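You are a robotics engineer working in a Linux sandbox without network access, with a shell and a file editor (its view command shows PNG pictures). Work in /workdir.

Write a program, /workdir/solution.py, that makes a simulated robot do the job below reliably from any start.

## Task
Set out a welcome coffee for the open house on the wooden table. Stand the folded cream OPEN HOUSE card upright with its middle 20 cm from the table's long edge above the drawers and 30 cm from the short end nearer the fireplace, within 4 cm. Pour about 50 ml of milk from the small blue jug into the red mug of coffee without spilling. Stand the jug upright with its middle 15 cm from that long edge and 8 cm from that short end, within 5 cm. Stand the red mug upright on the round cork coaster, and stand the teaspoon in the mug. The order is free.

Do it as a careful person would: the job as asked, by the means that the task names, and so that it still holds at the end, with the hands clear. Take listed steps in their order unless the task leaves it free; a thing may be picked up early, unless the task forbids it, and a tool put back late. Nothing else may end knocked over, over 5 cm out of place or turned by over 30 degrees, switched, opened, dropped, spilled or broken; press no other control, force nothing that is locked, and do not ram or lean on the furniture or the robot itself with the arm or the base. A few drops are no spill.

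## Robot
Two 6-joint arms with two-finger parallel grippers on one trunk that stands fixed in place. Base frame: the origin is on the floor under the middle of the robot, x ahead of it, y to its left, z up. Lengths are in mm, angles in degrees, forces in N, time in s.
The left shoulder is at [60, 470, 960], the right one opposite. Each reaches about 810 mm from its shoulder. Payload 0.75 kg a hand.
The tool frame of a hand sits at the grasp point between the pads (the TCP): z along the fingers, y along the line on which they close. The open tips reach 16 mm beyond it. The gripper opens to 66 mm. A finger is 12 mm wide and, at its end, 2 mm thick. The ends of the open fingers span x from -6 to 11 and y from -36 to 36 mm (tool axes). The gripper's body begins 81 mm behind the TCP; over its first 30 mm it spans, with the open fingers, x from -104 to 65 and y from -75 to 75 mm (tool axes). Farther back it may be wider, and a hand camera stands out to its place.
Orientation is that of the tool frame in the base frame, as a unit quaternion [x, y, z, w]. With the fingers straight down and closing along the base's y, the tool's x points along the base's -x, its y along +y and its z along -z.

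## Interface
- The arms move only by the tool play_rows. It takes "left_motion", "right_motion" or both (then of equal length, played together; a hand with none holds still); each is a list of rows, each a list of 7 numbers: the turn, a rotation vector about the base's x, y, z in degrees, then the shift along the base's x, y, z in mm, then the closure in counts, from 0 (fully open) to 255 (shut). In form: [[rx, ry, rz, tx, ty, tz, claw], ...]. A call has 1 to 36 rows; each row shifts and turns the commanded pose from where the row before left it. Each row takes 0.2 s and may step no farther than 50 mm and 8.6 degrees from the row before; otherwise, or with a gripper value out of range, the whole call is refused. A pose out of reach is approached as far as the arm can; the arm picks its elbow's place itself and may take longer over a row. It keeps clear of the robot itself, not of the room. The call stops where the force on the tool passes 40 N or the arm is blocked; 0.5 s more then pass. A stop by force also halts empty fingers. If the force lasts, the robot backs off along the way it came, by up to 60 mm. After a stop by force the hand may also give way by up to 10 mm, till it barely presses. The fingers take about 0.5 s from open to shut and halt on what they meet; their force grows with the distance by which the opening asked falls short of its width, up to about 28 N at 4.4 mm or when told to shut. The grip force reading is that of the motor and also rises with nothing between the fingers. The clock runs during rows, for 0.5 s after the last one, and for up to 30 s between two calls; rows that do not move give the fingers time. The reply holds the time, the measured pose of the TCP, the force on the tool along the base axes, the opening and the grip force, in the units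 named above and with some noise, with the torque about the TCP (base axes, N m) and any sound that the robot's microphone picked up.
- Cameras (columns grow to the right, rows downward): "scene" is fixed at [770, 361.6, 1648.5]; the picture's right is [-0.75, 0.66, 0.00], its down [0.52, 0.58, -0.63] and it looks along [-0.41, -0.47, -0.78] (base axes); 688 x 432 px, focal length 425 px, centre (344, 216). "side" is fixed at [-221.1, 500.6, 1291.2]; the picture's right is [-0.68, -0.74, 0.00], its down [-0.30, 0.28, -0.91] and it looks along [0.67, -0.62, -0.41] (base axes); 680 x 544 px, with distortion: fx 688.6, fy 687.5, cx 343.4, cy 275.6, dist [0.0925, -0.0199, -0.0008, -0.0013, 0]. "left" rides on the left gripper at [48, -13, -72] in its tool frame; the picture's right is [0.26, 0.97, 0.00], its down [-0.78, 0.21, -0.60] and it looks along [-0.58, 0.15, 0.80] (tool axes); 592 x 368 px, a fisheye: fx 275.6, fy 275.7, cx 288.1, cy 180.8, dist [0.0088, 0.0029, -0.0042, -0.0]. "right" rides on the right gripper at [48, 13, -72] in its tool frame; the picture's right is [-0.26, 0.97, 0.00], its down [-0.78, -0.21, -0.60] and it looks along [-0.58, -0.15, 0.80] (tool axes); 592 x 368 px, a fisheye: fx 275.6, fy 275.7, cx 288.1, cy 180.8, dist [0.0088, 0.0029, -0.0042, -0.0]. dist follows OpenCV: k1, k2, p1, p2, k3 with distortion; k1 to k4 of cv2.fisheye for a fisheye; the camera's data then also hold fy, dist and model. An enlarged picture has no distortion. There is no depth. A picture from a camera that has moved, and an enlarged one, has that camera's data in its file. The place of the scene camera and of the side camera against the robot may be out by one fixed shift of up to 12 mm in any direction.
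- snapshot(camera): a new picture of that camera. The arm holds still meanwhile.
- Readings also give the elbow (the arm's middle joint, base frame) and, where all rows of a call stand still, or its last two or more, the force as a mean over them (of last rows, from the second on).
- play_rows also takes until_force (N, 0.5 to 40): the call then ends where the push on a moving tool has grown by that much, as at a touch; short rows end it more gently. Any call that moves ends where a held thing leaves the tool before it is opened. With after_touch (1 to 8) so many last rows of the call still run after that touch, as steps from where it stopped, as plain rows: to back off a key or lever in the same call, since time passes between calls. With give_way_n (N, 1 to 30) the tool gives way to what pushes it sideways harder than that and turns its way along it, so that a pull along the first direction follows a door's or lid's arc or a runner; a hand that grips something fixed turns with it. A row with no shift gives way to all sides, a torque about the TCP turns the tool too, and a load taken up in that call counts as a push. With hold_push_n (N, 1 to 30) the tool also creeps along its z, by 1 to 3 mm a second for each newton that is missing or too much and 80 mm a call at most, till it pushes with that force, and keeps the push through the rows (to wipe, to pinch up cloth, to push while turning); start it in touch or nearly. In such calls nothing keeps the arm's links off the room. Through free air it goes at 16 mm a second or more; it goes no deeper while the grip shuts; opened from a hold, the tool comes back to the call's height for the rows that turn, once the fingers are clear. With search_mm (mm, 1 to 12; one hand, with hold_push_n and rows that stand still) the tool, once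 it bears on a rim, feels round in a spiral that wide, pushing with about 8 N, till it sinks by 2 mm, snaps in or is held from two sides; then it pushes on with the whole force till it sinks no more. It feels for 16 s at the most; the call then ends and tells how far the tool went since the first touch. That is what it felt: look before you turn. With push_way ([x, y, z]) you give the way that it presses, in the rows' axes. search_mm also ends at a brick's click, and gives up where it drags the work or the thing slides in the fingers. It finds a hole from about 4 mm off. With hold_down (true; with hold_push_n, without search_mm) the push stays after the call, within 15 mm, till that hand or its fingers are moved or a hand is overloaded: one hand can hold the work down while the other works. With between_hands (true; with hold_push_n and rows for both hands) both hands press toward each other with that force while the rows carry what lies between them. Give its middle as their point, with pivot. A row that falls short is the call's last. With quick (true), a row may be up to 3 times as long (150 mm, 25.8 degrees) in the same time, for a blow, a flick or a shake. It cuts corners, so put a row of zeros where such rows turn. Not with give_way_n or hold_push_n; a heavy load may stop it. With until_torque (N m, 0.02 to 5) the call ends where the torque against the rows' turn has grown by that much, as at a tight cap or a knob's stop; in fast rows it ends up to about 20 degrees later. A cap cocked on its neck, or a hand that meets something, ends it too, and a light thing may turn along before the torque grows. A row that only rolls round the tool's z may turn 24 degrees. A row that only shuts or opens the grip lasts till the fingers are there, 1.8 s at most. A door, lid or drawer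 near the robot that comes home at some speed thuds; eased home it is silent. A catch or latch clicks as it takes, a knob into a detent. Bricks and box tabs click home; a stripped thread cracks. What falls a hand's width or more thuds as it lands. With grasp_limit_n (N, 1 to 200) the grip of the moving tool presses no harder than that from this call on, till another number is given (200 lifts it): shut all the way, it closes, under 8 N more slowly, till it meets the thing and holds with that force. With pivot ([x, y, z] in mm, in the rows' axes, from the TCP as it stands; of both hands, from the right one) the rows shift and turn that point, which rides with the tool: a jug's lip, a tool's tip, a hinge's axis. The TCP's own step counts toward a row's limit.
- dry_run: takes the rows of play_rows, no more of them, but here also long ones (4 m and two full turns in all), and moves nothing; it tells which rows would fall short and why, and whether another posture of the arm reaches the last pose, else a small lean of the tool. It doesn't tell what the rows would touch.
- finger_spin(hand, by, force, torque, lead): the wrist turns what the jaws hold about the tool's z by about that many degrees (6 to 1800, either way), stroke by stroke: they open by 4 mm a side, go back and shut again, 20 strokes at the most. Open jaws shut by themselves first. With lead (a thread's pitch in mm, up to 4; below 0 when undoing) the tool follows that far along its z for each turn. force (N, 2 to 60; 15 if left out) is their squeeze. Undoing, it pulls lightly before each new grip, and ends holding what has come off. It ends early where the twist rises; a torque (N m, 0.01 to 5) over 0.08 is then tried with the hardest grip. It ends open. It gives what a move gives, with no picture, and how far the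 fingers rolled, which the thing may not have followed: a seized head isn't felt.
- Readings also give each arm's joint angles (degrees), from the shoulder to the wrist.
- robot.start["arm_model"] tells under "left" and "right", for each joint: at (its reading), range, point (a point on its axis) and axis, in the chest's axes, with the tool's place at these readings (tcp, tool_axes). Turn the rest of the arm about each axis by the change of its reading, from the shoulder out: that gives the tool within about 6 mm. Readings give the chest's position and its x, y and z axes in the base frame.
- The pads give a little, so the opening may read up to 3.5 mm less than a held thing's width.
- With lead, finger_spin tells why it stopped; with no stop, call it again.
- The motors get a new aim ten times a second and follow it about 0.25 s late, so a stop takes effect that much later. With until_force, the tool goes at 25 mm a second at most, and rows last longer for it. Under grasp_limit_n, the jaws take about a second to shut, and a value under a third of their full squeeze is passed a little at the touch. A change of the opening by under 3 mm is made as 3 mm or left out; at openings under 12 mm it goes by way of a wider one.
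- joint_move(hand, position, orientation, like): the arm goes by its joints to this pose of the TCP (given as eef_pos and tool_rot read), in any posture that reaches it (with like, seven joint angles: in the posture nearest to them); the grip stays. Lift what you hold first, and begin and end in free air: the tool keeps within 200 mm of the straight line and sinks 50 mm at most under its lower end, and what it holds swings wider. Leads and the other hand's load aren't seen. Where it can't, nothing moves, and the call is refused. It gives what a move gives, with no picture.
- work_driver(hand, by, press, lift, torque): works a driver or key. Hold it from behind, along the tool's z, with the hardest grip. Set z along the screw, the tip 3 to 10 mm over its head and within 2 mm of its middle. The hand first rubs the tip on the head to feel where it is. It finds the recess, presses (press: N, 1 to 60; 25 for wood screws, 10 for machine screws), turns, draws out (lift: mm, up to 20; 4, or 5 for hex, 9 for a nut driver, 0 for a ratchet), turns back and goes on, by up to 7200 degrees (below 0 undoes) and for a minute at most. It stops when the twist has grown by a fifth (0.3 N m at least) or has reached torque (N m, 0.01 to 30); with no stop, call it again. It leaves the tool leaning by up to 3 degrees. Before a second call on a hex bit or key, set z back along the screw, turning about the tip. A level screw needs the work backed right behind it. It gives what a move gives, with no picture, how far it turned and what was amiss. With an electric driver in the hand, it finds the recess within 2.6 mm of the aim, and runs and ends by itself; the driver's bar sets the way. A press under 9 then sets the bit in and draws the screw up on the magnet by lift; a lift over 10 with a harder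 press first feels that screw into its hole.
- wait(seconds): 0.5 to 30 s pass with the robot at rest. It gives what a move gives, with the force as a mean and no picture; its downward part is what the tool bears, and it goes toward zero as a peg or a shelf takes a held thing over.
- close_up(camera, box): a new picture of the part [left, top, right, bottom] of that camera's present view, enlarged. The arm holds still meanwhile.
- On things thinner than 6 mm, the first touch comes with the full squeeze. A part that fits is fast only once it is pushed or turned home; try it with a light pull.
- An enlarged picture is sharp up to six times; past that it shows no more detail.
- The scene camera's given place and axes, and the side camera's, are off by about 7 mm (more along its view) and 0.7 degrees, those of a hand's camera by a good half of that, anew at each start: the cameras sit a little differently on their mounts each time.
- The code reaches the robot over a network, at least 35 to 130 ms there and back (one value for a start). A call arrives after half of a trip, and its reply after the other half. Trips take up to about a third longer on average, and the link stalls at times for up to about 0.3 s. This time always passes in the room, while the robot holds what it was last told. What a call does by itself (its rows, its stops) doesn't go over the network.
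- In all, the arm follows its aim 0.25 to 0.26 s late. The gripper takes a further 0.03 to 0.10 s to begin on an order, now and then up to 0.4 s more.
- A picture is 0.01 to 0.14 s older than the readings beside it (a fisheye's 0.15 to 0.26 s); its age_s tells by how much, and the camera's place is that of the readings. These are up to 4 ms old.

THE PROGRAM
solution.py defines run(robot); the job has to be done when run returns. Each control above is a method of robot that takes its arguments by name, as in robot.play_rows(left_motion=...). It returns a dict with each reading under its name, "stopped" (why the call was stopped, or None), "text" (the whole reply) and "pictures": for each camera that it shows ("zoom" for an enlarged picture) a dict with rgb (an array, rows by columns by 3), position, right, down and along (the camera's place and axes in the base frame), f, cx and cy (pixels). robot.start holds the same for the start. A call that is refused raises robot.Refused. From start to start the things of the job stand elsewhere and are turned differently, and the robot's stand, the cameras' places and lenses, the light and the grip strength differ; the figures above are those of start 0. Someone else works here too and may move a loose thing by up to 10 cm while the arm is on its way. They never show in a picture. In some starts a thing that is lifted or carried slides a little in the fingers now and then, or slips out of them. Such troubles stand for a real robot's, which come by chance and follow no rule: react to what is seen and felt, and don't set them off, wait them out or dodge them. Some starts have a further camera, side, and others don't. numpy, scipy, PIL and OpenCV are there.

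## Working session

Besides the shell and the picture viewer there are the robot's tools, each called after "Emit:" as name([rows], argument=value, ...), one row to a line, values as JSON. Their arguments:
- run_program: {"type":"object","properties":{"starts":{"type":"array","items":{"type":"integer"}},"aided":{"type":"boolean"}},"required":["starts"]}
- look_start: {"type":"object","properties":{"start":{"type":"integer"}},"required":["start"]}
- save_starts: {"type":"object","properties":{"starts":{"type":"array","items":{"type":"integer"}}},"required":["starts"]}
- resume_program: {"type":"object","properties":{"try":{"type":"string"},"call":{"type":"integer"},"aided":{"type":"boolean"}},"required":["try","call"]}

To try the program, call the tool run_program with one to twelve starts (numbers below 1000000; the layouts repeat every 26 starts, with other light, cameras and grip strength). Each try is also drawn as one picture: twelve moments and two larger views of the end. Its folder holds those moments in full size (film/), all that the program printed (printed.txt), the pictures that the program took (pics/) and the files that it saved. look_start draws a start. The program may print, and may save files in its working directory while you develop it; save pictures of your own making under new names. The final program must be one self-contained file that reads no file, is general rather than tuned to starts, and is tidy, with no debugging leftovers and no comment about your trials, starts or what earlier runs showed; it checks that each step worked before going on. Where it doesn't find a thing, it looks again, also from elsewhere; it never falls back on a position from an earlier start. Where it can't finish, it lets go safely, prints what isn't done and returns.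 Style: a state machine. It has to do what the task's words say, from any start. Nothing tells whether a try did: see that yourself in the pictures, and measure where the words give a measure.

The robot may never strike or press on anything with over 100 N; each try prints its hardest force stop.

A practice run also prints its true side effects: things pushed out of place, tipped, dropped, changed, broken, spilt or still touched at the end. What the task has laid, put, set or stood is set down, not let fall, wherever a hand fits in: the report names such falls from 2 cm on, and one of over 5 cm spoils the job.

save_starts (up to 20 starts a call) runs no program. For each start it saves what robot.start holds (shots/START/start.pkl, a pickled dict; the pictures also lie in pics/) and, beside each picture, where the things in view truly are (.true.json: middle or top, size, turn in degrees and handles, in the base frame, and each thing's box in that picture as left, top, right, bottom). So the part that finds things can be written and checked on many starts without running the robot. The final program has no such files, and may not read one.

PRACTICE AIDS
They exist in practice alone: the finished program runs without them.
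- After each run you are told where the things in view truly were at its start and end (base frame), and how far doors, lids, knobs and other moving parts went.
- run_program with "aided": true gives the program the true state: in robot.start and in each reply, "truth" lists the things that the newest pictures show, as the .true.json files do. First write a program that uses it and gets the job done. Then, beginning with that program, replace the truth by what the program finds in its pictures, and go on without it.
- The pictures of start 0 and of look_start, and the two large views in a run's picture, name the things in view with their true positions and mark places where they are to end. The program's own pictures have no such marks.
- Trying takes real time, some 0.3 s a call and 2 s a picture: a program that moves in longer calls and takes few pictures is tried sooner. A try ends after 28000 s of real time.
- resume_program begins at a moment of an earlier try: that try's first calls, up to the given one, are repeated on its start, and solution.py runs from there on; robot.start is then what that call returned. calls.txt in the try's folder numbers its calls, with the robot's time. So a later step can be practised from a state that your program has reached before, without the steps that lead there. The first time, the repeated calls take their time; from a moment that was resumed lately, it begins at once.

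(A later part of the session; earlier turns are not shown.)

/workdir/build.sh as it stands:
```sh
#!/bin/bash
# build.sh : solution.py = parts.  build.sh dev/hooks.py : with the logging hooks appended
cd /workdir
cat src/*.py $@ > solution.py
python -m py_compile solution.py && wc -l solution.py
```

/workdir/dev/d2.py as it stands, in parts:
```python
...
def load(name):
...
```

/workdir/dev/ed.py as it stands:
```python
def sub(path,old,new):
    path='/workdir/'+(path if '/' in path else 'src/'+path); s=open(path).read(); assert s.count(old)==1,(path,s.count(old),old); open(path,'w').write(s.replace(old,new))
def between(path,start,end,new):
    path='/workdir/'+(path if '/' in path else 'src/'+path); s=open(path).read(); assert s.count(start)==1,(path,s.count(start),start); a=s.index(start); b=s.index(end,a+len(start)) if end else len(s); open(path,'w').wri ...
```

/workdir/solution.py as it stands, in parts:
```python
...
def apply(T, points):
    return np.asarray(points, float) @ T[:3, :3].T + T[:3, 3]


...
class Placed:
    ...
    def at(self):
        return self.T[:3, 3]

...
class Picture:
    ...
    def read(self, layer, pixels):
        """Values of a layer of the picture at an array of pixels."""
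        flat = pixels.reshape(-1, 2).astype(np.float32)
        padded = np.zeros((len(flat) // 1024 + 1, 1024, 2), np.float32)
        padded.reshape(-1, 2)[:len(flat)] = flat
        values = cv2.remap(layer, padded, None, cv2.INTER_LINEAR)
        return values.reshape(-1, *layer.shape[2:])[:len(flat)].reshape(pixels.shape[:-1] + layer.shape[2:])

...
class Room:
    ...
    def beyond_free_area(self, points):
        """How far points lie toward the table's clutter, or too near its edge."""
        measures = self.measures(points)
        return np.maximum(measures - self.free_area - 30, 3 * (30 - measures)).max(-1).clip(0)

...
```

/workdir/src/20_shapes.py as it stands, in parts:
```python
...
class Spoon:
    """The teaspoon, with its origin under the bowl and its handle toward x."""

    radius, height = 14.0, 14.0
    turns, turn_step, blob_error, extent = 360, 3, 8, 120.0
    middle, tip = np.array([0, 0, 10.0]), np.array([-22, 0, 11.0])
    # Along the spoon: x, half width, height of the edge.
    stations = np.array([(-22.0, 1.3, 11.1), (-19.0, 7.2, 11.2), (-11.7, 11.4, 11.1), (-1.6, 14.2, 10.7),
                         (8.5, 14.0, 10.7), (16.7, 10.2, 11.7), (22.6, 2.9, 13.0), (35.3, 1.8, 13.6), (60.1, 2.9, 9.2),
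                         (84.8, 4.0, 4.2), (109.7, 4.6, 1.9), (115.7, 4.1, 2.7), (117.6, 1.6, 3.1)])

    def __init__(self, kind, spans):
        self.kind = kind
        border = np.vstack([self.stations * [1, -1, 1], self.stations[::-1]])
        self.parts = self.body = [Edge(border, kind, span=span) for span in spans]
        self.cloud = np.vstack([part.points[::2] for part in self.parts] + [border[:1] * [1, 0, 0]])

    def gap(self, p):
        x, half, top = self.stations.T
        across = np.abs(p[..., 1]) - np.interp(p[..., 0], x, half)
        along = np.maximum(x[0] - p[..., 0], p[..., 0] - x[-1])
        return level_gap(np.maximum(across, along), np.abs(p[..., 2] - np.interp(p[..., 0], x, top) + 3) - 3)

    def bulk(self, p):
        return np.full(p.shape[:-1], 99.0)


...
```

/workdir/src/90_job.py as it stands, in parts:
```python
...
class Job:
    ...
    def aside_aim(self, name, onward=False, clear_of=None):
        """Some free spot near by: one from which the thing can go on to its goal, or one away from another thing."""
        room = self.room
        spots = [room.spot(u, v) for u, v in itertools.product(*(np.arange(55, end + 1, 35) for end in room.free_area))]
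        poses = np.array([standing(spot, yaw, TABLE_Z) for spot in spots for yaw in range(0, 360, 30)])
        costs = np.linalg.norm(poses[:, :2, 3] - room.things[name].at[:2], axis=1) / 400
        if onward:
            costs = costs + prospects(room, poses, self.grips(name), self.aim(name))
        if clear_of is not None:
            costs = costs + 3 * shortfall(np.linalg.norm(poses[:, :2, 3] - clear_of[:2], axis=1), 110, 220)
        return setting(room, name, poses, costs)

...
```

```bash
cd /workdir; sed -n 271,520p src/90_job.py
```

```text
        arm = min(self.link.arms, key=lambda arm: length(arm.kinematics.shoulder - where))
        if np.abs(arm.other.q - self.rests[arm.other]).max() > 8:
            self.rest_arms()
        views = unlike_views(arm, where + 20 * UP, 4)
        if views:
            travel(self.room, arm, views[turn % len(views)])
        self.views.append(self.room.keep(self.room.observe([arm])[0]))

    def find_table(self):
        """Find the corner of the table from which the goals are measured."""
        room = self.room
        self.tries["table"] += 1
        if not room.things or self.tries["table"] > 3:
            print("the table's corner is not to be found")
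            return self.finish
        pictures = self.views + [room.picture(name) for name in room.fixed]
        if not room.fix_corner(pictures, [goal.measures for goal in GOALS.values()]):
            for turn in range(3):
                self.look_from_elsewhere(room.middle + 90 * heading(120 * turn + 40 * self.tries["table"]), turn)
        return self.choose

    def choose(self):
        """Decide what to move next, and with which arm and grip."""
        room = self.room
        self.rest_arms()
        if room.corner is None:
            return self.find_table
        waiting = [name for name in NEEDS if self.may_try(name) and not self.done(name)]
        if not waiting:
            return self.finish if self.checked else self.check
        self.errand, self.checked = self.next_errand(waiting), False
        if self.errand is None:
            print("no way is found to move the", " or the ".join(waiting))
            return self.finish
        self.tries[self.errand.name] += 1
        return self.post_lookout if self.errand.aim().then else self.approach

    def check(self):
        """Before ending, look from near by at the standing things that the fixed cameras have not confirmed."""
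        self.checked = True
        self.room.missing |= self.room.things.keys() - self.room.sighted - {"coaster", "spoon"}
        return self.search if self.room.missing else self.choose

    def post_lookout(self):
        """Put the free hand where its camera sees into the mug all through the pouring, and read the level."""
        room, errand, milk = self.room, self.errand, self.milk
        arm, held, aim = errand.arm, errand.grip.held, errand.aim()
        tilts, milk.side = aim.moves[errand.move], SIDES[errand.move]
        _, (_, onward) = aim.then.plan(room, arm, errand.thing, errand.grip, tilts[0])
        hands = np.array([backed(errand.thing.T @ held, HOVER)] + [T @ held for T in (*errand.way, *tilts, *onward)])
        screens = [cloud for T in tilts[4:6] for cloud in pouring_screens(arm, T, held, room.things["mug"])]
        busy = swept(arm, [arm.q, *arm.solve(hands)])
        travel(room, arm.other, lookout(room, arm.other, busy, screens, milk.lookouts))
        milk.lookouts.append(bearing(arm.other.camera.at - room.things["mug"].at))
        room.observe([arm.other])
        if not self.read_level():
            raise Trouble("the level in the mug is not to be seen")
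        return self.approach

    def approach(self):
        """Bring the open fingers round the thing, looking again at each stage."""
        room, errand = self.room, self.errand
        arm, thing, grip = errand.arm, errand.thing, errand.grip
        layout, sighted = room.layout(), False
        watched = set(SHAPES) if self.tries[errand.name] < 4 else {errand.name}
        above = 4 * UP * (errand.name == "spoon")
        arm.set_fingers(grip.opening)
        travel(room, arm, arm.solve(backed(thing.T @ grip.T, HOVER)))
        for distance, speed in ((25, 60), (0, 30), (0, 15)):
            room.observe([arm])
            sighted |= errand.name in room.sighted
            if room.missing & watched or room.changed_since(layout, 14):
                print("things are not where they were")
                return self.withdraw
            aim = shifted(backed(thing.T @ grip.T, distance), above)
            if length((aim - arm.hand.T)[:3, 3]) > 1.5:
                arm.go([aim], speed, within=1.2)
        if not sighted:
            raise Trouble(f"the {errand.name} is not seen between the fingers")
        return self.grasp

    def grasp(self):
        errand = self.errand
        arm, thing, grip = errand.arm, errand.thing, errand.grip
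        if errand.name == "spoon":
            press = min(1.5 + self.tries["spoon"], 5)
            arm.go([shifted(thing.T @ grip.T, -press * UP)], 15, learn=False)
        arm.set_fingers(0, grip.force)
        if not grip.widths[0] <= arm.opening <= grip.widths[1]:
            arm.set_fingers(grip.opening, grip.force)
            raise Trouble(f"the fingers missed the {errand.name}")
        thing.place(thing.T @ grip.T @ inv(grip.held), arm.hand)
        arm.load = thing
        if errand.name == "spoon":
            thing.shape = HELD_SPOON
        return self.lift

    def lift(self):
        arm = self.errand.arm
        arm.go([shifted(arm.hand.T, LIFT * UP)], 25, within=2)
        self.watch()
        return self.carry

    def carry(self):
        """Take the held thing to where its move begins; plan anew if it slips or something is moved meanwhile."""
        room, errand = self.room, self.errand
        arm, thing, aim = errand.arm, errand.thing, errand.aim()
        errand.replans += 1
        _, choice = aim.plan(room, arm, thing, errand.grip._replace(held=errand.hold), thing.T)
        if choice is None or errand.replans > 8:
            raise Trouble(f"there is no way on for the {errand.name}")
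        errand.move, way = choice
        layout = room.layout()
        for leg in (way[:2], way[2:]) if aim.level else [None]:
            if leg:
                arm.go([T @ errand.hold for T in leg], 60, within=2)
            else:
                rise = TABLE_Z + 70 - thing.cloud[:, 2].min()
                if rise > 0 and arm.leeway(shifted(arm.hand.T, rise * UP)) > 0:
                    arm.go([shifted(arm.hand.T, rise * UP)], 80)
                travel(room, arm, arm.solve(aim.moves[errand.move, 0] @ errand.hold))
            self.watch()
            if room.changed_since(layout, 9):
                return self.carry
        if aim.then:
            self.milk.mug_at, self.milk.side, self.milk.hold = room.things["mug"].at, SIDES[errand.move], errand.hold
            return self.pour
        return self.lower

    def pour(self):
        """Tilt the jug one step further, as far as the level in the mug allows, and let the milk run."""
        errand, milk = self.errand, self.milk
        if milk.tilt:
            tilt = milk.steepest + np.clip(0.85 * (MILK_ML - milk.poured) / ML_PER_DEGREE, 1, 5)
        else:
            tilt = max(FIRST_TILT, milk.steepest - 5)
        tilts = [t for t in TILTS if milk.tilt <= t < tilt] + [tilt]
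        milk.tilt, milk.steepest = tilt, max(milk.steepest, tilt)
        errand.arm.go([tilted_jug(milk.mug_at, milk.side, t) @ errand.hold for t in tilts], 25, within=2)
        self.link.call("wait", seconds=2)
        self.watch()
        milk.steepest = max(milk.steepest, lean(errand.thing.T) - 1)
        if milk.steepest > milk.gauged:
            errand.replans = 0
            if not self.read_level():
                return self.straighten
        mug_moved = length(self.room.things["mug"].at - milk.mug_at) > 7
        return self.straighten if milk.poured > MILK_ML - 2.5 or milk.steepest >= LAST_TILT or mug_moved else self.pour

    def straighten(self):
        """Tilt the jug back, and see how much is in the mug."""
        errand, milk = self.errand, self.milk
        poses = [tilted_jug(milk.mug_at, milk.side, t) for t in TILTS[::-1] if t < milk.tilt]
        way = [T @ errand.hold for T in poses]
        if errand.arm.straight([errand.arm.hand.T, *way], leeway=0) is None:
            way = [T @ milk.hold for T in poses]
        errand.arm.go(way, 35, within=2)
        milk.tilt = 0.0
        self.watch()
        if not self.read_level() and not milk.enough:
            raise Trouble("the level in the mug is not to be seen")
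        return self.carry

    def lower(self):
        """Lower the held thing until it rests."""
        errand = self.errand
        *above, end = errand.aim().moves[errand.move]
        errand.arm.go([above[0] @ errand.hold], 30, within=1.5)
        errand.arm.go([T @ errand.hold for T in (*above[1:], shifted(end, 6 * UP))], 45, within=1.5)
        for press in (2, 4, 6):
            errand.arm.go([shifted(end, -press * UP) @ errand.hold], 15, learn=False)
            self.watch()
            if errand.thing.at[2] < end[2, 3] + 3:
                break
        return self.release

    def release(self):
        """Open the fingers, and expect the thing right under where it was held."""
        room, errand = self.room, self.errand
        errand.arm.set_fingers(errand.grip.opening, errand.grip.force)
        errand.arm.load, self.milk.tilt = None, 0.0
        if self.is_spoon_over_mug():
            room.dip(bearing((inv(room.things["mug"].T) @ errand.thing.T)[:3, 0]))
        else:
            room.stand(errand.name, errand.thing.T)
        room.missing.add(errand.name)
        return self.withdraw

    def is_spoon_over_mug(self):
        if self.errand.name != "spoon":
            return False
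        return length((apply(self.errand.thing.T, Spoon.tip) - self.room.things["mug"].at)[:2]) < MUG_BORE + 3

    def withdraw(self):
        """Draw the hand back along its fingers, and look at what it leaves."""
        arm = self.errand.arm
        for distance in (HOVER, HOVER / 2):
            if arm.straight([arm.hand.T, backed(arm.hand.T, distance)], leeway=-3) is not None:
                arm.go([backed(arm.hand.T, distance)], 40)
                break
        self.room.observe([arm])
        return self.inspect

    def recover(self):
        """After trouble, try once more; then get the hand empty by the safest means that is left."""
        errand = self.errand
        if errand is None:
            self.tries["looking"] += 1
            return self.inspect if self.tries["looking"] < 4 else self.report
        errand.setbacks, errand.replans = errand.setbacks + 1, 0
        if errand.arm.load is None:
            return self.withdraw if errand.setbacks < 3 else self.inspect
        if errand.setbacks > 9:
            return self.report
        if not self.holds() or errand.setbacks > 7 or self.is_spoon_over_mug() and errand.thing.at[2] < TABLE_Z + 50:
            return self.release
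        self.watch()
        if errand.setbacks > 1:
            errand.aim = functools.partial(self.aside_aim, errand.name)
        if errand.setbacks > 5:
            return self.sink
        return self.straighten if self.milk.tilt else self.carry

    def sink(self):
        """The last resort with a held thing: straight down with it."""
        arm = self.errand.arm
        arm.go([shifted(arm.hand.T, (TABLE_Z - 1 - self.errand.thing.cloud[:, 2].min()) * UP)], 20, learn=False)
        return self.release

    def finish(self):
        self.errand = None
        self.rest_arms()
        return self.report

    def report(self):
        """Say what isn't done."""
        wants = {"card": "the card does not stand at its place", "mug": "the mug does not stand on the coaster",
                 "spoon": "the spoon does not stand in the mug", "jug": "the jug has not poured and gone to its place"}
        undone = [want for name, want in wants.items() if not self.done(name)]
        print("Not done: " + "; ".join(undone) if undone else "The coffee is set out", f"({self.milk.poured:.0f} ml of milk)")


def run(robot):
    Job(robot).run()
```

```bash
cd /workdir; cat dev/hooks.py; cat dev/show.sh; grep -n "spoon" runs/023_start225/log.txt | head -60 | cut -c1-220
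```

```text
# ======================= development hooks (never in the final program) =======================
import pickle, time, traceback, os
np.set_printoptions(precision=1, suppress=True, linewidth=220)
NAMES={'jug':'milk jug','mug':'mug','card':'open house sign','coaster':'coaster','spoon':'teaspoon'}
class H: n=0; t=0.0; truth={}; log=None; calls=[]; job=None; dumps=True; record=True; out='.'; cpu=0; stop=None
def say(*a):
    if H.log is None: H.log=open(H.out+'/log.txt','w')
    print('[%3d %5.0f]'%(H.n,H.t),*a,file=H.log,flush=True)
def true_pose(n,t):
    c=np.array(t['centre']); y=t['yaw']
    if n=='mug': c=c-18.6*heading(y)
    if n=='jug': c=c-18.9*heading(y)
    if n=='spoon': c=c+48*heading(y); y+=180
    return standing(c,y,t['foot_top_z'][0])
def draw(pic,things,mask=True):
    im=np.clip(pic.rgb[:,:,::-1],0,255).astype(np.uint8).copy()
    if mask: im[pic.free<0.5]=im[pic.free<0.5]*0.85+[25,0,25]
    for t in things:
        for k,p,n in t.outline(pic.eye):
            u=np.round(pic.project(p)).astype(int); ok=(u>=0).all(1)&(u[:,0]<im.shape[1])&(u[:,1]<im.shape[0])
            im[u[ok,1],u[ok,0]]=(0,255,0)
    return im
def dump(pics,things,tag=''):
    if not H.dumps or not pics: return
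    ims=[draw(p,things) for p in pics]; h=max(i.shape[0] for i in ims)
    cv2.imwrite(H.out+'/v%03d%s.jpg'%(H.n,tag),np.hstack([np.pad(i,((0,h-i.shape[0]),(0,0),(0,0))) for i in ims]))
def errs(room):
    out=''
    for n,t in room.things.items():
        if NAMES[n] in H.truth and t.parent is room.table:
            T=true_pose(n,H.truth[NAMES[n]]); out+=' %s(%.0f %.0f %.0f)'%(n[:3],*(t.at-T[:3,3])[:2],wrap((t.yaw-bearing(T[:3,0]))*360/max(t.shape.turns,1))*t.shape.turns/360)
    return out
def _pack(reply):
    r={k:v for k,v in reply.items() if k!='pictures'}
    r['pictures']={c:{**d,'rgb':cv2.imencode('.png',np.asarray(d['rgb'],np.uint8),[cv2.IMWRITE_PNG_COMPRESSION,1])[1]} for c,d in (reply.get('pictures') or {}).items()}
    return r
def _rec(x):
    with open('calls.pkl','ab') as f: pickle.dump(x,f)
class _Spy:
    def __init__(s,robot):
        s._r=robot; s.start=robot.start; s.Refused=robot.Refused
        if H.record: _rec(('start',{},_pack(robot.start)))
        s._see(robot.start)
    def _see(s,reply):
        H.t=reply.get('t',H.t)
        for t in reply.get('truth') or []:
            if 'centre' in t: H.truth[t['name']]=t
    def __getattr__(s,control):
        def call(**a):
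            try: reply=getattr(s._r,control)(**a)
            except s.Refused as e:
                H.record and _rec((control,a,str(e))); say('REFUSED',control,e); raise
            H.n+=1; s._see(reply)
            if H.record: _rec((control,a,_pack(reply)))
            extra=[k for k in reply if 'sound' in k or 'heard' in k]
            if reply.get('stopped') or extra or 'out of reach' in reply['text']: say('REPLY',control,reply.get('stopped'),[(k,reply[k]) for k in extra],reply['text'][:200] if 'out of reach' in reply['text'] else '')
            return reply
        return call
def _wrap(owner,name):
    old=getattr(owner,name) if owner is not None else globals()[name]
    def deco(f):
        @functools.wraps(old)
        def new(*a,**k): return f(old,*a,**k)
        if owner is None: globals()[name]=new
        else: setattr(owner,name,new)
    return deco
def _state(old,job):
    e=job.errand; say('==',old.__name__,e.name if e else '','cpu %.0f'%(time.process_time()-H.cpu))
    try: return old(job)
    except Trouble as t: say('TROUBLE',t); raise
for _n in 'survey inspect search find_table choose check post_lookout approach grasp lift carry pour straighten lower release withdraw recover sink finish report'.split():
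    if hasattr(Job,_n): _wrap(Job,_n)(_state)
@_wrap(None,'adjust')
def _(old,belief,pictures,things,*a,**k):
    cov,shares=old(belief,pictures,things,*a,**k); H.shares=dict(zip(things,shares)); return cov,shares
@_wrap(Room,'fit')
def _(old,room,pictures):
    cov,v=old(room,pictures)
    say('  fit',' '.join('%s%s:%s'%(n[:3],{True:'+',False:'!',None:'?'}[v[n]],','.join('%.1f/%.1f'%tuple(x) for x in H.shares[room.things[n]].sum(0))) for n in v)); return cov,v
@_wrap(Room,'observe')
def _(old,room,arms,*a,**k):
    before={n:t.local for n,t in room.things.items()}
    pics=old(room,arms,*a,**k); dump(pics,room.things.values())
    held=''.join(' HELD %s slid %s lean %.1f low %.1f w %.1f'%(n,twist_between(before[n],t.local),lean(t.T),t.cloud[:,2].min()-TABLE_Z,arm.opening) for n,t in room.things.items() for arm in room.arms if t.parent is arm.hand)
    say('  obs',''.join(a.name[0] for a in arms),errs(room),'hand',*[a.hand.value for a in arms],held,'missing %s'%room.missing if room.missing else ''); return pics
@_wrap(Room,'seek')
def _(old,room,name,pictures):
    t=room.things[name]; T=t.T; s0=sum(agreement(p,t,np.zeros((1,6)))[0] for p in pictures); r=old(room,name,pictures)
    say('  seek',name,r,'%.2f -> %.2f'%(s0,sum(agreement(p,t,np.zeros((1,6)))[0] for p in pictures)),twist_between(T,t.T)); return r
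@_wrap(Room,'seek_spoon_in_mug')
def _(old,room,pictures):
    old(room,pictures); s=room.things.get('spoon')
    if s is not None and s.shape is DIPPED_SPOON:
        say('  dipped turn %.0f slope %.0f'%(bearing(s.local[:3,0]),90-lean(s.local)),np.array([100*handle_shows(p,s.T[None])[0] for p in pictures]),'spoon' in room.sighted)
@_wrap(Room,'calibrate_mount')
def _(old,room,arm,pictures):
    r=old(room,arm,pictures); say('  mount',arm.name,r,arm.camera.value,list(H.shares.values())[0][...,0].ravel()); return r
@_wrap(None,'find_corner')
def _(old,pictures,inside,blockers):
    t0=time.process_time(); score,T=old(pictures,inside,blockers); out=''
    if T is not None:
        out='at %s yaw %.1f'%(T[:2,3],yaw_of(T))
        c=H.job.room.things.get('coaster')
        if c: out+=' coaster at %s'%(apply(inv(T),c.at)[:2]*[1,-1])
    say('  corner %.2f'%score,out,'%d pictures %.0f s'%(len(pictures),time.process_time()-t0)); return score,T
@_wrap(None,'waterline')
def _(old,picture,mug,blockers):
    s=old(picture,mug,blockers); H.lev.append((picture,s)); return s
@_wrap(Room,'level')
def _(old,room,arm,low,high):
    H.lev=[]; level=None
    try: level=old(room,arm,low,high); return level
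    finally:
        say('  level',level and round(level,2),'in %.1f..%.1f'%(low,high),' '.join('%.1f:%.2f'%(LEVELS[s.argmax()],s.max()) for p,s in H.lev),'tilt %.1f'%H.job.milk.tilt); dump([p for p,s in H.lev],[],'lev')
@_wrap(Job,'next_errand')
def _(old,job,waiting):
    t0=time.process_time(); e=old(job,waiting)
    if e: say('  errand',e.name,e.arm.name,e.aim.func.__name__,'hand lean %.0f'%(180-lean(e.grip.T)),'at',e.grip.T[:3,3],'leeway %.0f'%e.arm.leeway(e.thing.T@e.grip.T),'move',e.move,'%.0f s'%(time.process_time()-t0))
    return e
@_wrap(Job,'__init__')
def _(old,job,robot):
    H.job=job; old(job,robot)
@_wrap(Arm,'set_fingers')
def _(old,arm,*a,**k):
    old(arm,*a,**k); say('  fingers',a,'->',arm.opening)
@_wrap(Arm,'go')
def _(old,arm,poses,*a,**k):
    n=H.n; old(arm,poses,*a,**k); say('  go %d calls, off'%(H.n-n),twist_between(poses[-1],arm.hand.T),'lead',arm.lead[:,1:3].T.ravel())
@_wrap(None,'run')
def _(old,robot):
    H.cpu=time.process_time()
    try: old(_Spy(robot))
    except Exception as e:
        if type(e).__name__!='Halt': say('CRASH',traceback.format_exc())
        raise
    finally:
        job=H.job
        if job and job.room.corner is not None:
            say('END poured %.1f'%job.milk.poured,' '.join('%s%s'%(n,job.room.measures(t.at)) for n,t in job.room.things.items()))
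#!/bin/bash
# show.sh dir from to : compact log
awk -v a=${2:-0} -v b=${3:-99999} '{n=substr($0,2)+0; if(n>=a&&n<=b)print}' /workdir/runs/$1/log.txt | grep -v "${4:-^$}" | sed 's/ hand \(\[[^]]*\] *\)*/ /; s/ lead \[[^]]*\]//; s/  */ /g; s/\[ /[/g; s/ \]/]/g' | cut -c1-210
3:[  6    10]   obs   car(2 -5 -0) coa(1 -5 -0) jug(2 -3 0) mug(2 -4 -0) hand  missing {'spoon'}
6:[ 17    32]   obs l  car(-2 -0 -0) coa(-2 0 -0) jug(-1 2 0) mug(-1 1 -1) hand [ 0.  -0.1 -0.   0.2  0.1  0. ]  missing {'spoon'}
8:[ 22    38]   obs l  car(-4 0 -0) coa(-4 0 -0) jug(-3 2 0) mug(-3 1 -0) hand [ 0.2 -0.1  0.1 -0.2  0.1 -0.3]  missing {'spoon'}
10:[ 27    47]   obs l  car(-4 0 -0) coa(-4 0 -0) jug(-3 2 0) mug(-3 1 -0) hand [-0.2  0.  -0.2 -0.2 -0.1 -0.9]  missing {'spoon'}
12:[ 32    55]   obs l  car(-4 0 -0) coa(-4 0 -0) jug(-3 2 0) mug(-3 1 -1) hand [-0.1 -0.  -0.2 -0.  -0.3 -0.3]  missing {'spoon'}
15:[ 46    91]   obs r  car(-5 -0 -0) coa(-5 0 -0) jug(-4 2 0) mug(-5 1 -1) hand [ 0.1 -0.1 -0.1  0.2  0.3  0. ]  missing {'spoon'}
17:[ 52   104]   obs r  car(-7 -0 -1) coa(-6 -0 -0) jug(-5 2 0) mug(-5 1 -1) hand [-0.2  0.  -0.1 -0.4 -1.   0.9]  missing {'spoon'}
19:[ 57   110]   obs r  car(-7 0 -1) coa(-6 0 -0) jug(-5 3 -0) mug(-6 2 -1) hand [ 0.1 -0.   0.3  0.9 -0.5 -0.7]  missing {'spoon'}
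21:[ 63   121]   obs r  car(-7 -0 -1) coa(-6 0 -0) jug(-5 3 0) mug(-6 2 -1) hand [ 0.1 -0.  -0.   0.6  0.1 -0.1]  missing {'spoon'}
29:[ 70   127]   errand spoon left aim hand lean 20 at [101.9   0.   15.6] leeway 22 move 2 0 s
30:[ 70   127] == approach spoon cpu 50
41:[ 96   192] == grasp spoon cpu 52
44:[ 98   195] == lift spoon cpu 52
47:[104   199]   obs l  car(-7 -0 -1) coa(-6 0 -0) jug(-5 3 -0) mug(-6 1 -1) hand [ 0.3 -0.2 -0.2 -0.  -0.3  0.9]  HELD spoon slid [-0.1 -0.1  1.9 -0.7  0.1  1. ] lean 0.8 low 17.8 w 8.0 
48:[104   199] == carry spoon cpu 52
51:[105   202] == recover spoon cpu 52
52:[105   202] == release spoon cpu 52
54:[107   204] == withdraw spoon cpu 52
58:[112   208] == inspect spoon cpu 53
62:[115   212]   errand spoon left aside_aim hand lean 20 at [75.9  0.  15.6] leeway 24 move 432 26 s
63:[115   212] == approach spoon cpu 80
74:[140   263] == grasp spoon cpu 82
77:[142   266] == lift spoon cpu 82
80:[153   276]   obs l  car(-7 0 -1) coa(-6 1 -0) jug(-5 3 -0) mug(-5 2 -1) hand [ 0.1 -0.3 -0.1 -0.3 -0.3  0.4]  HELD spoon slid [-1.9  0.   0.7  0.5 -1.6  0.1] lean 1.4 low 18.2 w 6.2 
81:[153   276] == carry spoon cpu 82
84:[159   282]   obs l  car(-7 0 -1) coa(-6 1 -0) jug(-5 3 0) mug(-5 2 -1) hand [ 0.   0.1  0.  -0.2  0.7 -0.5]  HELD spoon slid [-0.2 -0.9 -1.1  1.2 -1.2 -2.3] lean 0.8 low 24.6 w 6.2 
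85:[159   282] == lower spoon cpu 83
90:[168   291]   obs l  car(-7 0 -1) coa(-6 1 -0) jug(-5 3 -0) mug(-5 2 -1) hand [-0.   0.1  0.1 -0.1  0.5 -0.6]  HELD spoon slid [-1.   1.8  0.2  0.5  0.5 -0.2] lean 1.6 low 4.2 w 6.2 
93:[173   295]   obs l  car(-7 0 -1) coa(-6 1 -0) jug(-5 3 -0) mug(-5 2 -1) hand [-0.1  0.3  0.1 -0.   0.5 -0.1]  HELD spoon slid [-0.1  2.  -0.   0.8  0.1 -2.2] lean 1.4 low 4.1 w 6.2 
96:[178   298]   obs l  car(-7 0 -1) coa(-6 1 -0) jug(-5 3 -0) mug(-5 2 -1) hand [-0.   0.   0.1 -0.   0.7 -0.6]  HELD spoon slid [ 0.2  1.8  0.1  0.2  0.1 -2.3] lean 1.0 low 3.5 w 6.2 
97:[178   298] == release spoon cpu 86
99:[179   300] == withdraw spoon cpu 86
102:[186   304]   seek spoon False 2.10 -> 2.10 [0. 0. 0. 0. 0. 0.]
103:[186   304]   obs l  car(-7 0 -1) coa(-6 1 -0) jug(-5 3 0) mug(-5 2 -1) spo(-6 3 0) hand [-0.   0.1  0.2 -1.1 -0.   0.1]  missing {'spoon'}
104:[186   304] == inspect spoon cpu 93
108:[189   314]   errand spoon left aim hand lean 20 at [101.9   0.   15.6] leeway 23 move 2 0 s
109:[189   314] == approach spoon cpu 93
119:[209   332] == grasp spoon cpu 95
122:[211   336] == lift spoon cpu 95
125:[218   341]   obs l  car(-7 0 -1) coa(-6 1 -0) jug(-5 3 0) mug(-5 2 -1) hand [ 0.   0.2  0.1 -0.6  0.9 -1. ]  HELD spoon slid [-2.5 -0.6  0.3  0.9 -1.9 -1. ] lean 2.3 low 22.8 w 7.7 
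126:[218   341] == carry spoon cpu 95
129:[224   349]   obs l  car(-7 0 -1) coa(-6 1 -0) jug(-5 3 0) mug(-5 2 -1) hand [ 0.5  0.2  0.1  1.7 -1.4  0.8]  HELD spoon slid [-5.5 -0.4 -1.1 -1.9  2.   2.1] lean 64.0 low 111.2 w 7.7 
130:[224   349] == lower spoon cpu 96
135:[234   362]   obs l  car(-7 0 -1) coa(-6 1 -0) jug(-5 3 0) mug(-5 2 -1) hand [ 0.4  0.1 -0.2  2.5 -0.5 -0.8]  HELD spoon slid [-0.2  0.7 -0.6  0.1 -0.5  0.8] lean 63.4 low 2.6 w 7.7 
136:[234   362] == release spoon cpu 97
138:[235   364] == withdraw spoon cpu 97
143:[240   368] == inspect spoon cpu 97
444:[778   923] END poured 51.2 card[200.  301.7] coaster[180.9 177.3] jug[157.9  78.2] mug[180.4 178.8] spoon[176.6 176.2]
```

```bash
cd /workdir; ls runs/023_start225 | head -20; ls shots/17 ; python - <<'E'
import json,glob
for f in sorted(glob.glob('shots/17/pics/*scene*.true.json')+glob.glob('shots/17/*scene*.true.json')):
    d=json.load(open(f))
    print(f)
    for t in (d if isinstance(d,list) else d.get('things',d)):
        print(str(t)[:230])
E
```

```text
calls.pkl
calls.txt
film
film.png
log.txt
pics
printed.txt
solution.py
v006.jpg
v017.jpg
v022.jpg
v027.jpg
v032.jpg
v046.jpg
v052.jpg
v057.jpg
v063.jpg
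v068.jpg
v076.jpg
v085.jpg
pics
start.pkl
shots/17/pics/000_scene.true.json
{'name': 'open house sign', 'centre': [487.0, -23.0, 788.0], 'size': [90.0, 46.0, 55.0], 'yaw': -145.0, 'tilt': 0, 'foot_top_z': [760.0, 815.0], 'handles': [[487.0, -23.0, 808.0]], 'box': [352, 368, 410, 402]}
{'name': 'milk jug', 'centre': [302.0, 200.0, 810.0], 'size': [115.0, 75.0, 100.0], 'yaw': 45.0, 'tilt': 0, 'foot_top_z': [760.0, 860.0], 'handles': [[339.0, 238.0, 824.0]], 'box': [353, 204, 411, 252]}
{'name': 'mug', 'centre': [376.0, 88.0, 807.0], 'size': [116.0, 78.0, 95.0], 'yaw': -30.0, 'tilt': 0, 'foot_top_z': [760.0, 855.0], 'handles': [[422.0, 61.0, 815.0]], 'box': [349, 249, 394, 317]}
{'name': 'coaster', 'top': [453.0, 198.0, 766.0], 'size': [80.0, 80.0], 'yaw': 45.0}
{'name': 'teaspoon', 'centre': [431.0, 304.0, 767.0], 'size': [140.0, 29.0, 14.0], 'yaw': 135.0, 'tilt': 0, 'foot_top_z': [760.0, 774.0], 'handles': [[445.0, 290.0, 767.0]], 'box': [450, 221, 469, 279]}
{'name': 'coffee mug', 'top': [361.0, 98.0, 767.0], 'size': [51.0, 51.0], 'yaw': -30.0}
{'name': 'coaster', 'centre': [453.0, 198.0, 763.0], 'size': [100.0, 100.0, 6.0], 'yaw': 45.0, 'tilt': 0, 'foot_top_z': [760.0, 766.0], 'box': [413, 267, 465, 312]}
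```

```bash
cd /workdir; dev/show.sh 023_start225 0 200 '^.*fit ' | sed -n 14,100p
```

```text
[68 127] obs car(-7 -0 -1) coa(-6 0 -0) jug(-5 3 -0) mug(-6 1 -1) spo(-4 1 -0) 
[68 127] == choose cpu 37
[68 127] == find_table cpu 37
[70 127] corner 1.56 at [188.2 192.6] yaw 44.3 coaster at [189.1 176.5] 10 pictures 13 s
[70 127] == choose cpu 50
[70 127] errand spoon left aim lean 20 at [101.9 0. 15.6] leeway 22 move 2 0 s
[70 127] == approach spoon cpu 50
[71 168] fingers (23,) -> 23.0
[76 173] obs l car(-7 -0 -1) coa(-6 0 -0) jug(-5 3 -0) mug(-6 1 -1) spo(-4 1 -0) 
[81 180] go 5 calls, off [0.1 -0.2 -0.1 -0.1 -0.4 -0.4]
[85 181] obs l car(-7 -0 -1) coa(-6 0 -0) jug(-5 3 -0) mug(-6 1 -1) spo(-5 1 -0) 
[90 188] go 5 calls, off [-0.4 0.1 -0. -0.1 -0.7 -0.4]
[94 189] obs l car(-7 -0 -1) coa(-6 0 -0) jug(-5 3 -0) mug(-6 1 -1) spo(-5 1 -0) 
[96 192] go 2 calls, off [-0. -0. 0. 0.3 0. 0.]
[96 192] == grasp spoon cpu 52
[97 194] go 1 calls, off [-0. -0. -0.2 0.5 0.3 3.8]
[98 195] fingers (0, 200) -> 8.0
[98 195] == lift spoon cpu 52
[100 198] go 2 calls, off [0.2 0.2 0.2 -0.7 0.6 -1.6]
[104 199] obs l car(-7 -0 -1) coa(-6 0 -0) jug(-5 3 -0) mug(-6 1 -1) HELD spoon slid [-0.1 -0.1 1.9 -0.7 0.1 1.] lean 0.8 low 17.8 w 8.0 
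[104 199] == carry spoon cpu 52
[105 202] REPLY play_rows stopped in row 7 (left hand): the held thing left the tool; the commanded pose is now the measured one [] 
[105 202] TROUBLE the left arm was stopped: stopped in row 7 (left hand): the held thing left the tool; the commanded pose is now the measured one
[105 202] == recover spoon cpu 52
[105 202] == release spoon cpu 52
[107 204] fingers (23, 200) -> 23.0
[107 204] == withdraw spoon cpu 52
[108 207] go 1 calls, off [0.2 0.3 -0.4 -0. -0.6 -0.7]
[112 208] obs l car(-7 0 -1) coa(-6 0 -0) jug(-5 3 -0) mug(-6 2 -1) spo(-9 6 -1) 
[112 208] == inspect spoon cpu 53
[115 212] obs car(-7 0 -1) coa(-6 0 -0) jug(-5 3 0) mug(-6 2 -1) spo(-4 1 -1) 
[115 212] == choose cpu 53
[115 212] errand spoon left aside_aim lean 20 at [75.9 0. 15.6] leeway 24 move 432 26 s
[115 212] == approach spoon cpu 80
[116 240] fingers (23,) -> 23.0
[121 245] obs l car(-7 0 -1) coa(-6 0 -0) jug(-5 3 -0) mug(-6 2 -1) spo(-5 3 -1) 
[124 249] go 3 calls, off [0. -0.3 0.2 0.4 0.2 -0.4]
[128 250] obs l car(-7 0 -1) coa(-6 0 -0) jug(-5 3 -0) mug(-6 2 -1) spo(-5 3 -1) 
[133 258] go 5 calls, off [0.1 -0.2 -0.1 0.3 -0.5 0.8]
[137 258] obs l car(-7 0 -1) coa(-6 0 -0) jug(-5 3 -0) mug(-6 2 -1) spo(-4 2 -1) 
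[140 263] go 3 calls, off [-0.2 0.1 -0. -0.5 0.3 -0.4]
[140 263] == grasp spoon cpu 82
[141 264] go 1 calls, off [0.3 0.3 -0.1 -0.4 0.9 4.6]
[142 266] fingers (0, 200) -> 6.3
[142 266] == lift spoon cpu 82
[149 275] go 7 calls, off [-0.3 -0.1 -0.2 -0.5 -0.3 0.]
[153 276] obs l car(-7 0 -1) coa(-6 1 -0) jug(-5 3 -0) mug(-5 2 -1) HELD spoon slid [-1.9 0. 0.7 0.5 -1.6 0.1] lean 1.4 low 18.2 w 6.2 
[153 276] == carry spoon cpu 82
[154 279] go 1 calls, off [0.3 0. 0.3 -1. 0.1 -1.6]
[159 282] obs l car(-7 0 -1) coa(-6 1 -0) jug(-5 3 0) mug(-5 2 -1) HELD spoon slid [-0.2 -0.9 -1.1 1.2 -1.2 -2.3] lean 0.8 low 24.6 w 6.2 
[159 282] == lower spoon cpu 83
[161 286] go 2 calls, off [-0.2 -0.1 -0.2 0.8 -0.8 -0.5]
[163 289] go 2 calls, off [-0.2 -0.1 -0.2 0.6 0.3 -0.]
[164 290] go 1 calls, off [-0.1 -0.5 0.2 1.9 -0.9 6.5]
[168 291] obs l car(-7 0 -1) coa(-6 1 -0) jug(-5 3 -0) mug(-5 2 -1) HELD spoon slid [-1. 1.8 0.2 0.5 0.5 -0.2] lean 1.6 low 4.2 w 6.2 
[169 294] go 1 calls, off [-0.1 -0.3 0.2 2.7 -1.6 7.1]
[173 295] obs l car(-7 0 -1) coa(-6 1 -0) jug(-5 3 -0) mug(-5 2 -1) HELD spoon slid [-0.1 2. -0. 0.8 0.1 -2.2] lean 1.4 low 4.1 w 6.2 
[174 297] go 1 calls, off [-0.6 -0.9 0.1 4.5 -2.4 8.6]
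[178 298] obs l car(-7 0 -1) coa(-6 1 -0) jug(-5 3 -0) mug(-5 2 -1) HELD spoon slid [0.2 1.8 0.1 0.2 0.1 -2.3] lean 1.0 low 3.5 w 6.2 
[178 298] == release spoon cpu 86
[179 300] fingers (23, 200) -> 23.0
[179 300] == withdraw spoon cpu 86
[180 303] go 1 calls, off [0.2 0.2 0.3 -1.3 0.5 0.2]
[186 304] seek spoon False 2.10 -> 2.10 [0. 0. 0. 0. 0. 0.]
[186 304] obs l car(-7 0 -1) coa(-6 1 -0) jug(-5 3 0) mug(-5 2 -1) spo(-6 3 0) missing {'spoon'}
[186 304] == inspect spoon cpu 93
[189 314] obs car(-7 0 -1) coa(-6 1 -0) jug(-5 3 0) mug(-6 2 -1) spo(-3 -2 2) 
[189 314] == choose cpu 93
[189 314] errand spoon left aim lean 20 at [101.9 0. 15.6] leeway 23 move 2 0 s
[189 314] == approach spoon cpu 93
[190 316] fingers (23,) -> 23.2
[195 321] obs l car(-7 0 -1) coa(-6 1 -0) jug(-5 3 0) mug(-5 2 -1) spo(-2 -2 2) 
[199 326] go 4 calls, off [0. 0.3 -0.1 -0.4 0.6 0.4]
```

View /workdir/runs/023_start225/v178.jpg

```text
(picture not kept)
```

```bash
cd /workdir; python - <<'E'
import sys; sys.path.insert(0,'dev')
from ed import sub
sub('src/90_job.py','''        costs = np.linalg.norm(poses[:, :2, 3] - room.things[name].at[:2], axis=1) / 400
''','''        costs = np.linalg.norm(poses[:, :2, 3] - room.things[name].at[:2], axis=1) / 400
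        if name == "spoon":
            costs = costs + room.beyond_free_area(np.array([apply(T, Spoon.end) for T in poses])) / 15
''')
sub('src/20_shapes.py','''    middle, tip = np.array([0, 0, 10.0]), np.array([-22, 0, 11.0])
''','''    middle, tip, end = np.array([(0, 0, 10.0), (-22, 0, 11.0), (117.6, 0, 3.1)])
''')
E
./build.sh; python - <<'E'
import ast,re,collections
src=open('/workdir/solution.py').read()
tree=ast.parse(src)
names=collections.Counter(re.findall(r'[A-Za-z_]\w*',src))
defs=set()
for n in ast.walk(tree):
    if isinstance(n,(ast.FunctionDef,ast.ClassDef)): defs.add(n.name)
    elif isinstance(n,ast.Name) and isinstance(n.ctx,ast.Store): defs.add(n.id)
    elif isinstance(n,ast.Attribute) and isinstance(n.ctx,ast.Store): defs.add(n.attr)
    elif isinstance(n,ast.arg): defs.add(n.arg)
    elif isinstance(n,ast.alias): defs.add((n.asname or n.name).split('.')[0])
print('once:',[d for d in defs if names[d]<2])
# unused locals/args
for f in ast.walk(tree):
    if isinstance(f,ast.FunctionDef):
        st={n.id for n in ast.walk(f) if isinstance(n,ast.Name) and isinstance(n.ctx,ast.Store)}|{a.arg for a in f.args.args}
        ld={n.id for n in ast.walk(f) if isinstance(n,ast.Name) and isinstance(n.ctx,ast.Load)}
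        u=st-ld-{'_','self'}
        if u: print(f.name,u)
# attrs stored never loaded
st={n.attr for n in ast.walk(tree) if isinstance(n,ast.Attribute) and isinstance(n.ctx,ast.Store)}
ld={n.attr for n in ast.walk(tree) if isinstance(n,ast.Attribute) and isinstance(n.ctx,ast.Load)}
print('attrs',st-ld)
for i,l in enumerate(src.split('\n')):
    if len(l)>120: print(i+1,len(l))
E
```

```text
2302 solution.py
once: []
attrs set()
363 123
500 123
675 128
756 127
844 121
946 125
958 121
1290 127
1385 125
1386 124
1518 123
1608 122
1649 124
1707 121
1725 122
1745 129
1747 126
1778 126
1960 125
1966 123
2298 126
```

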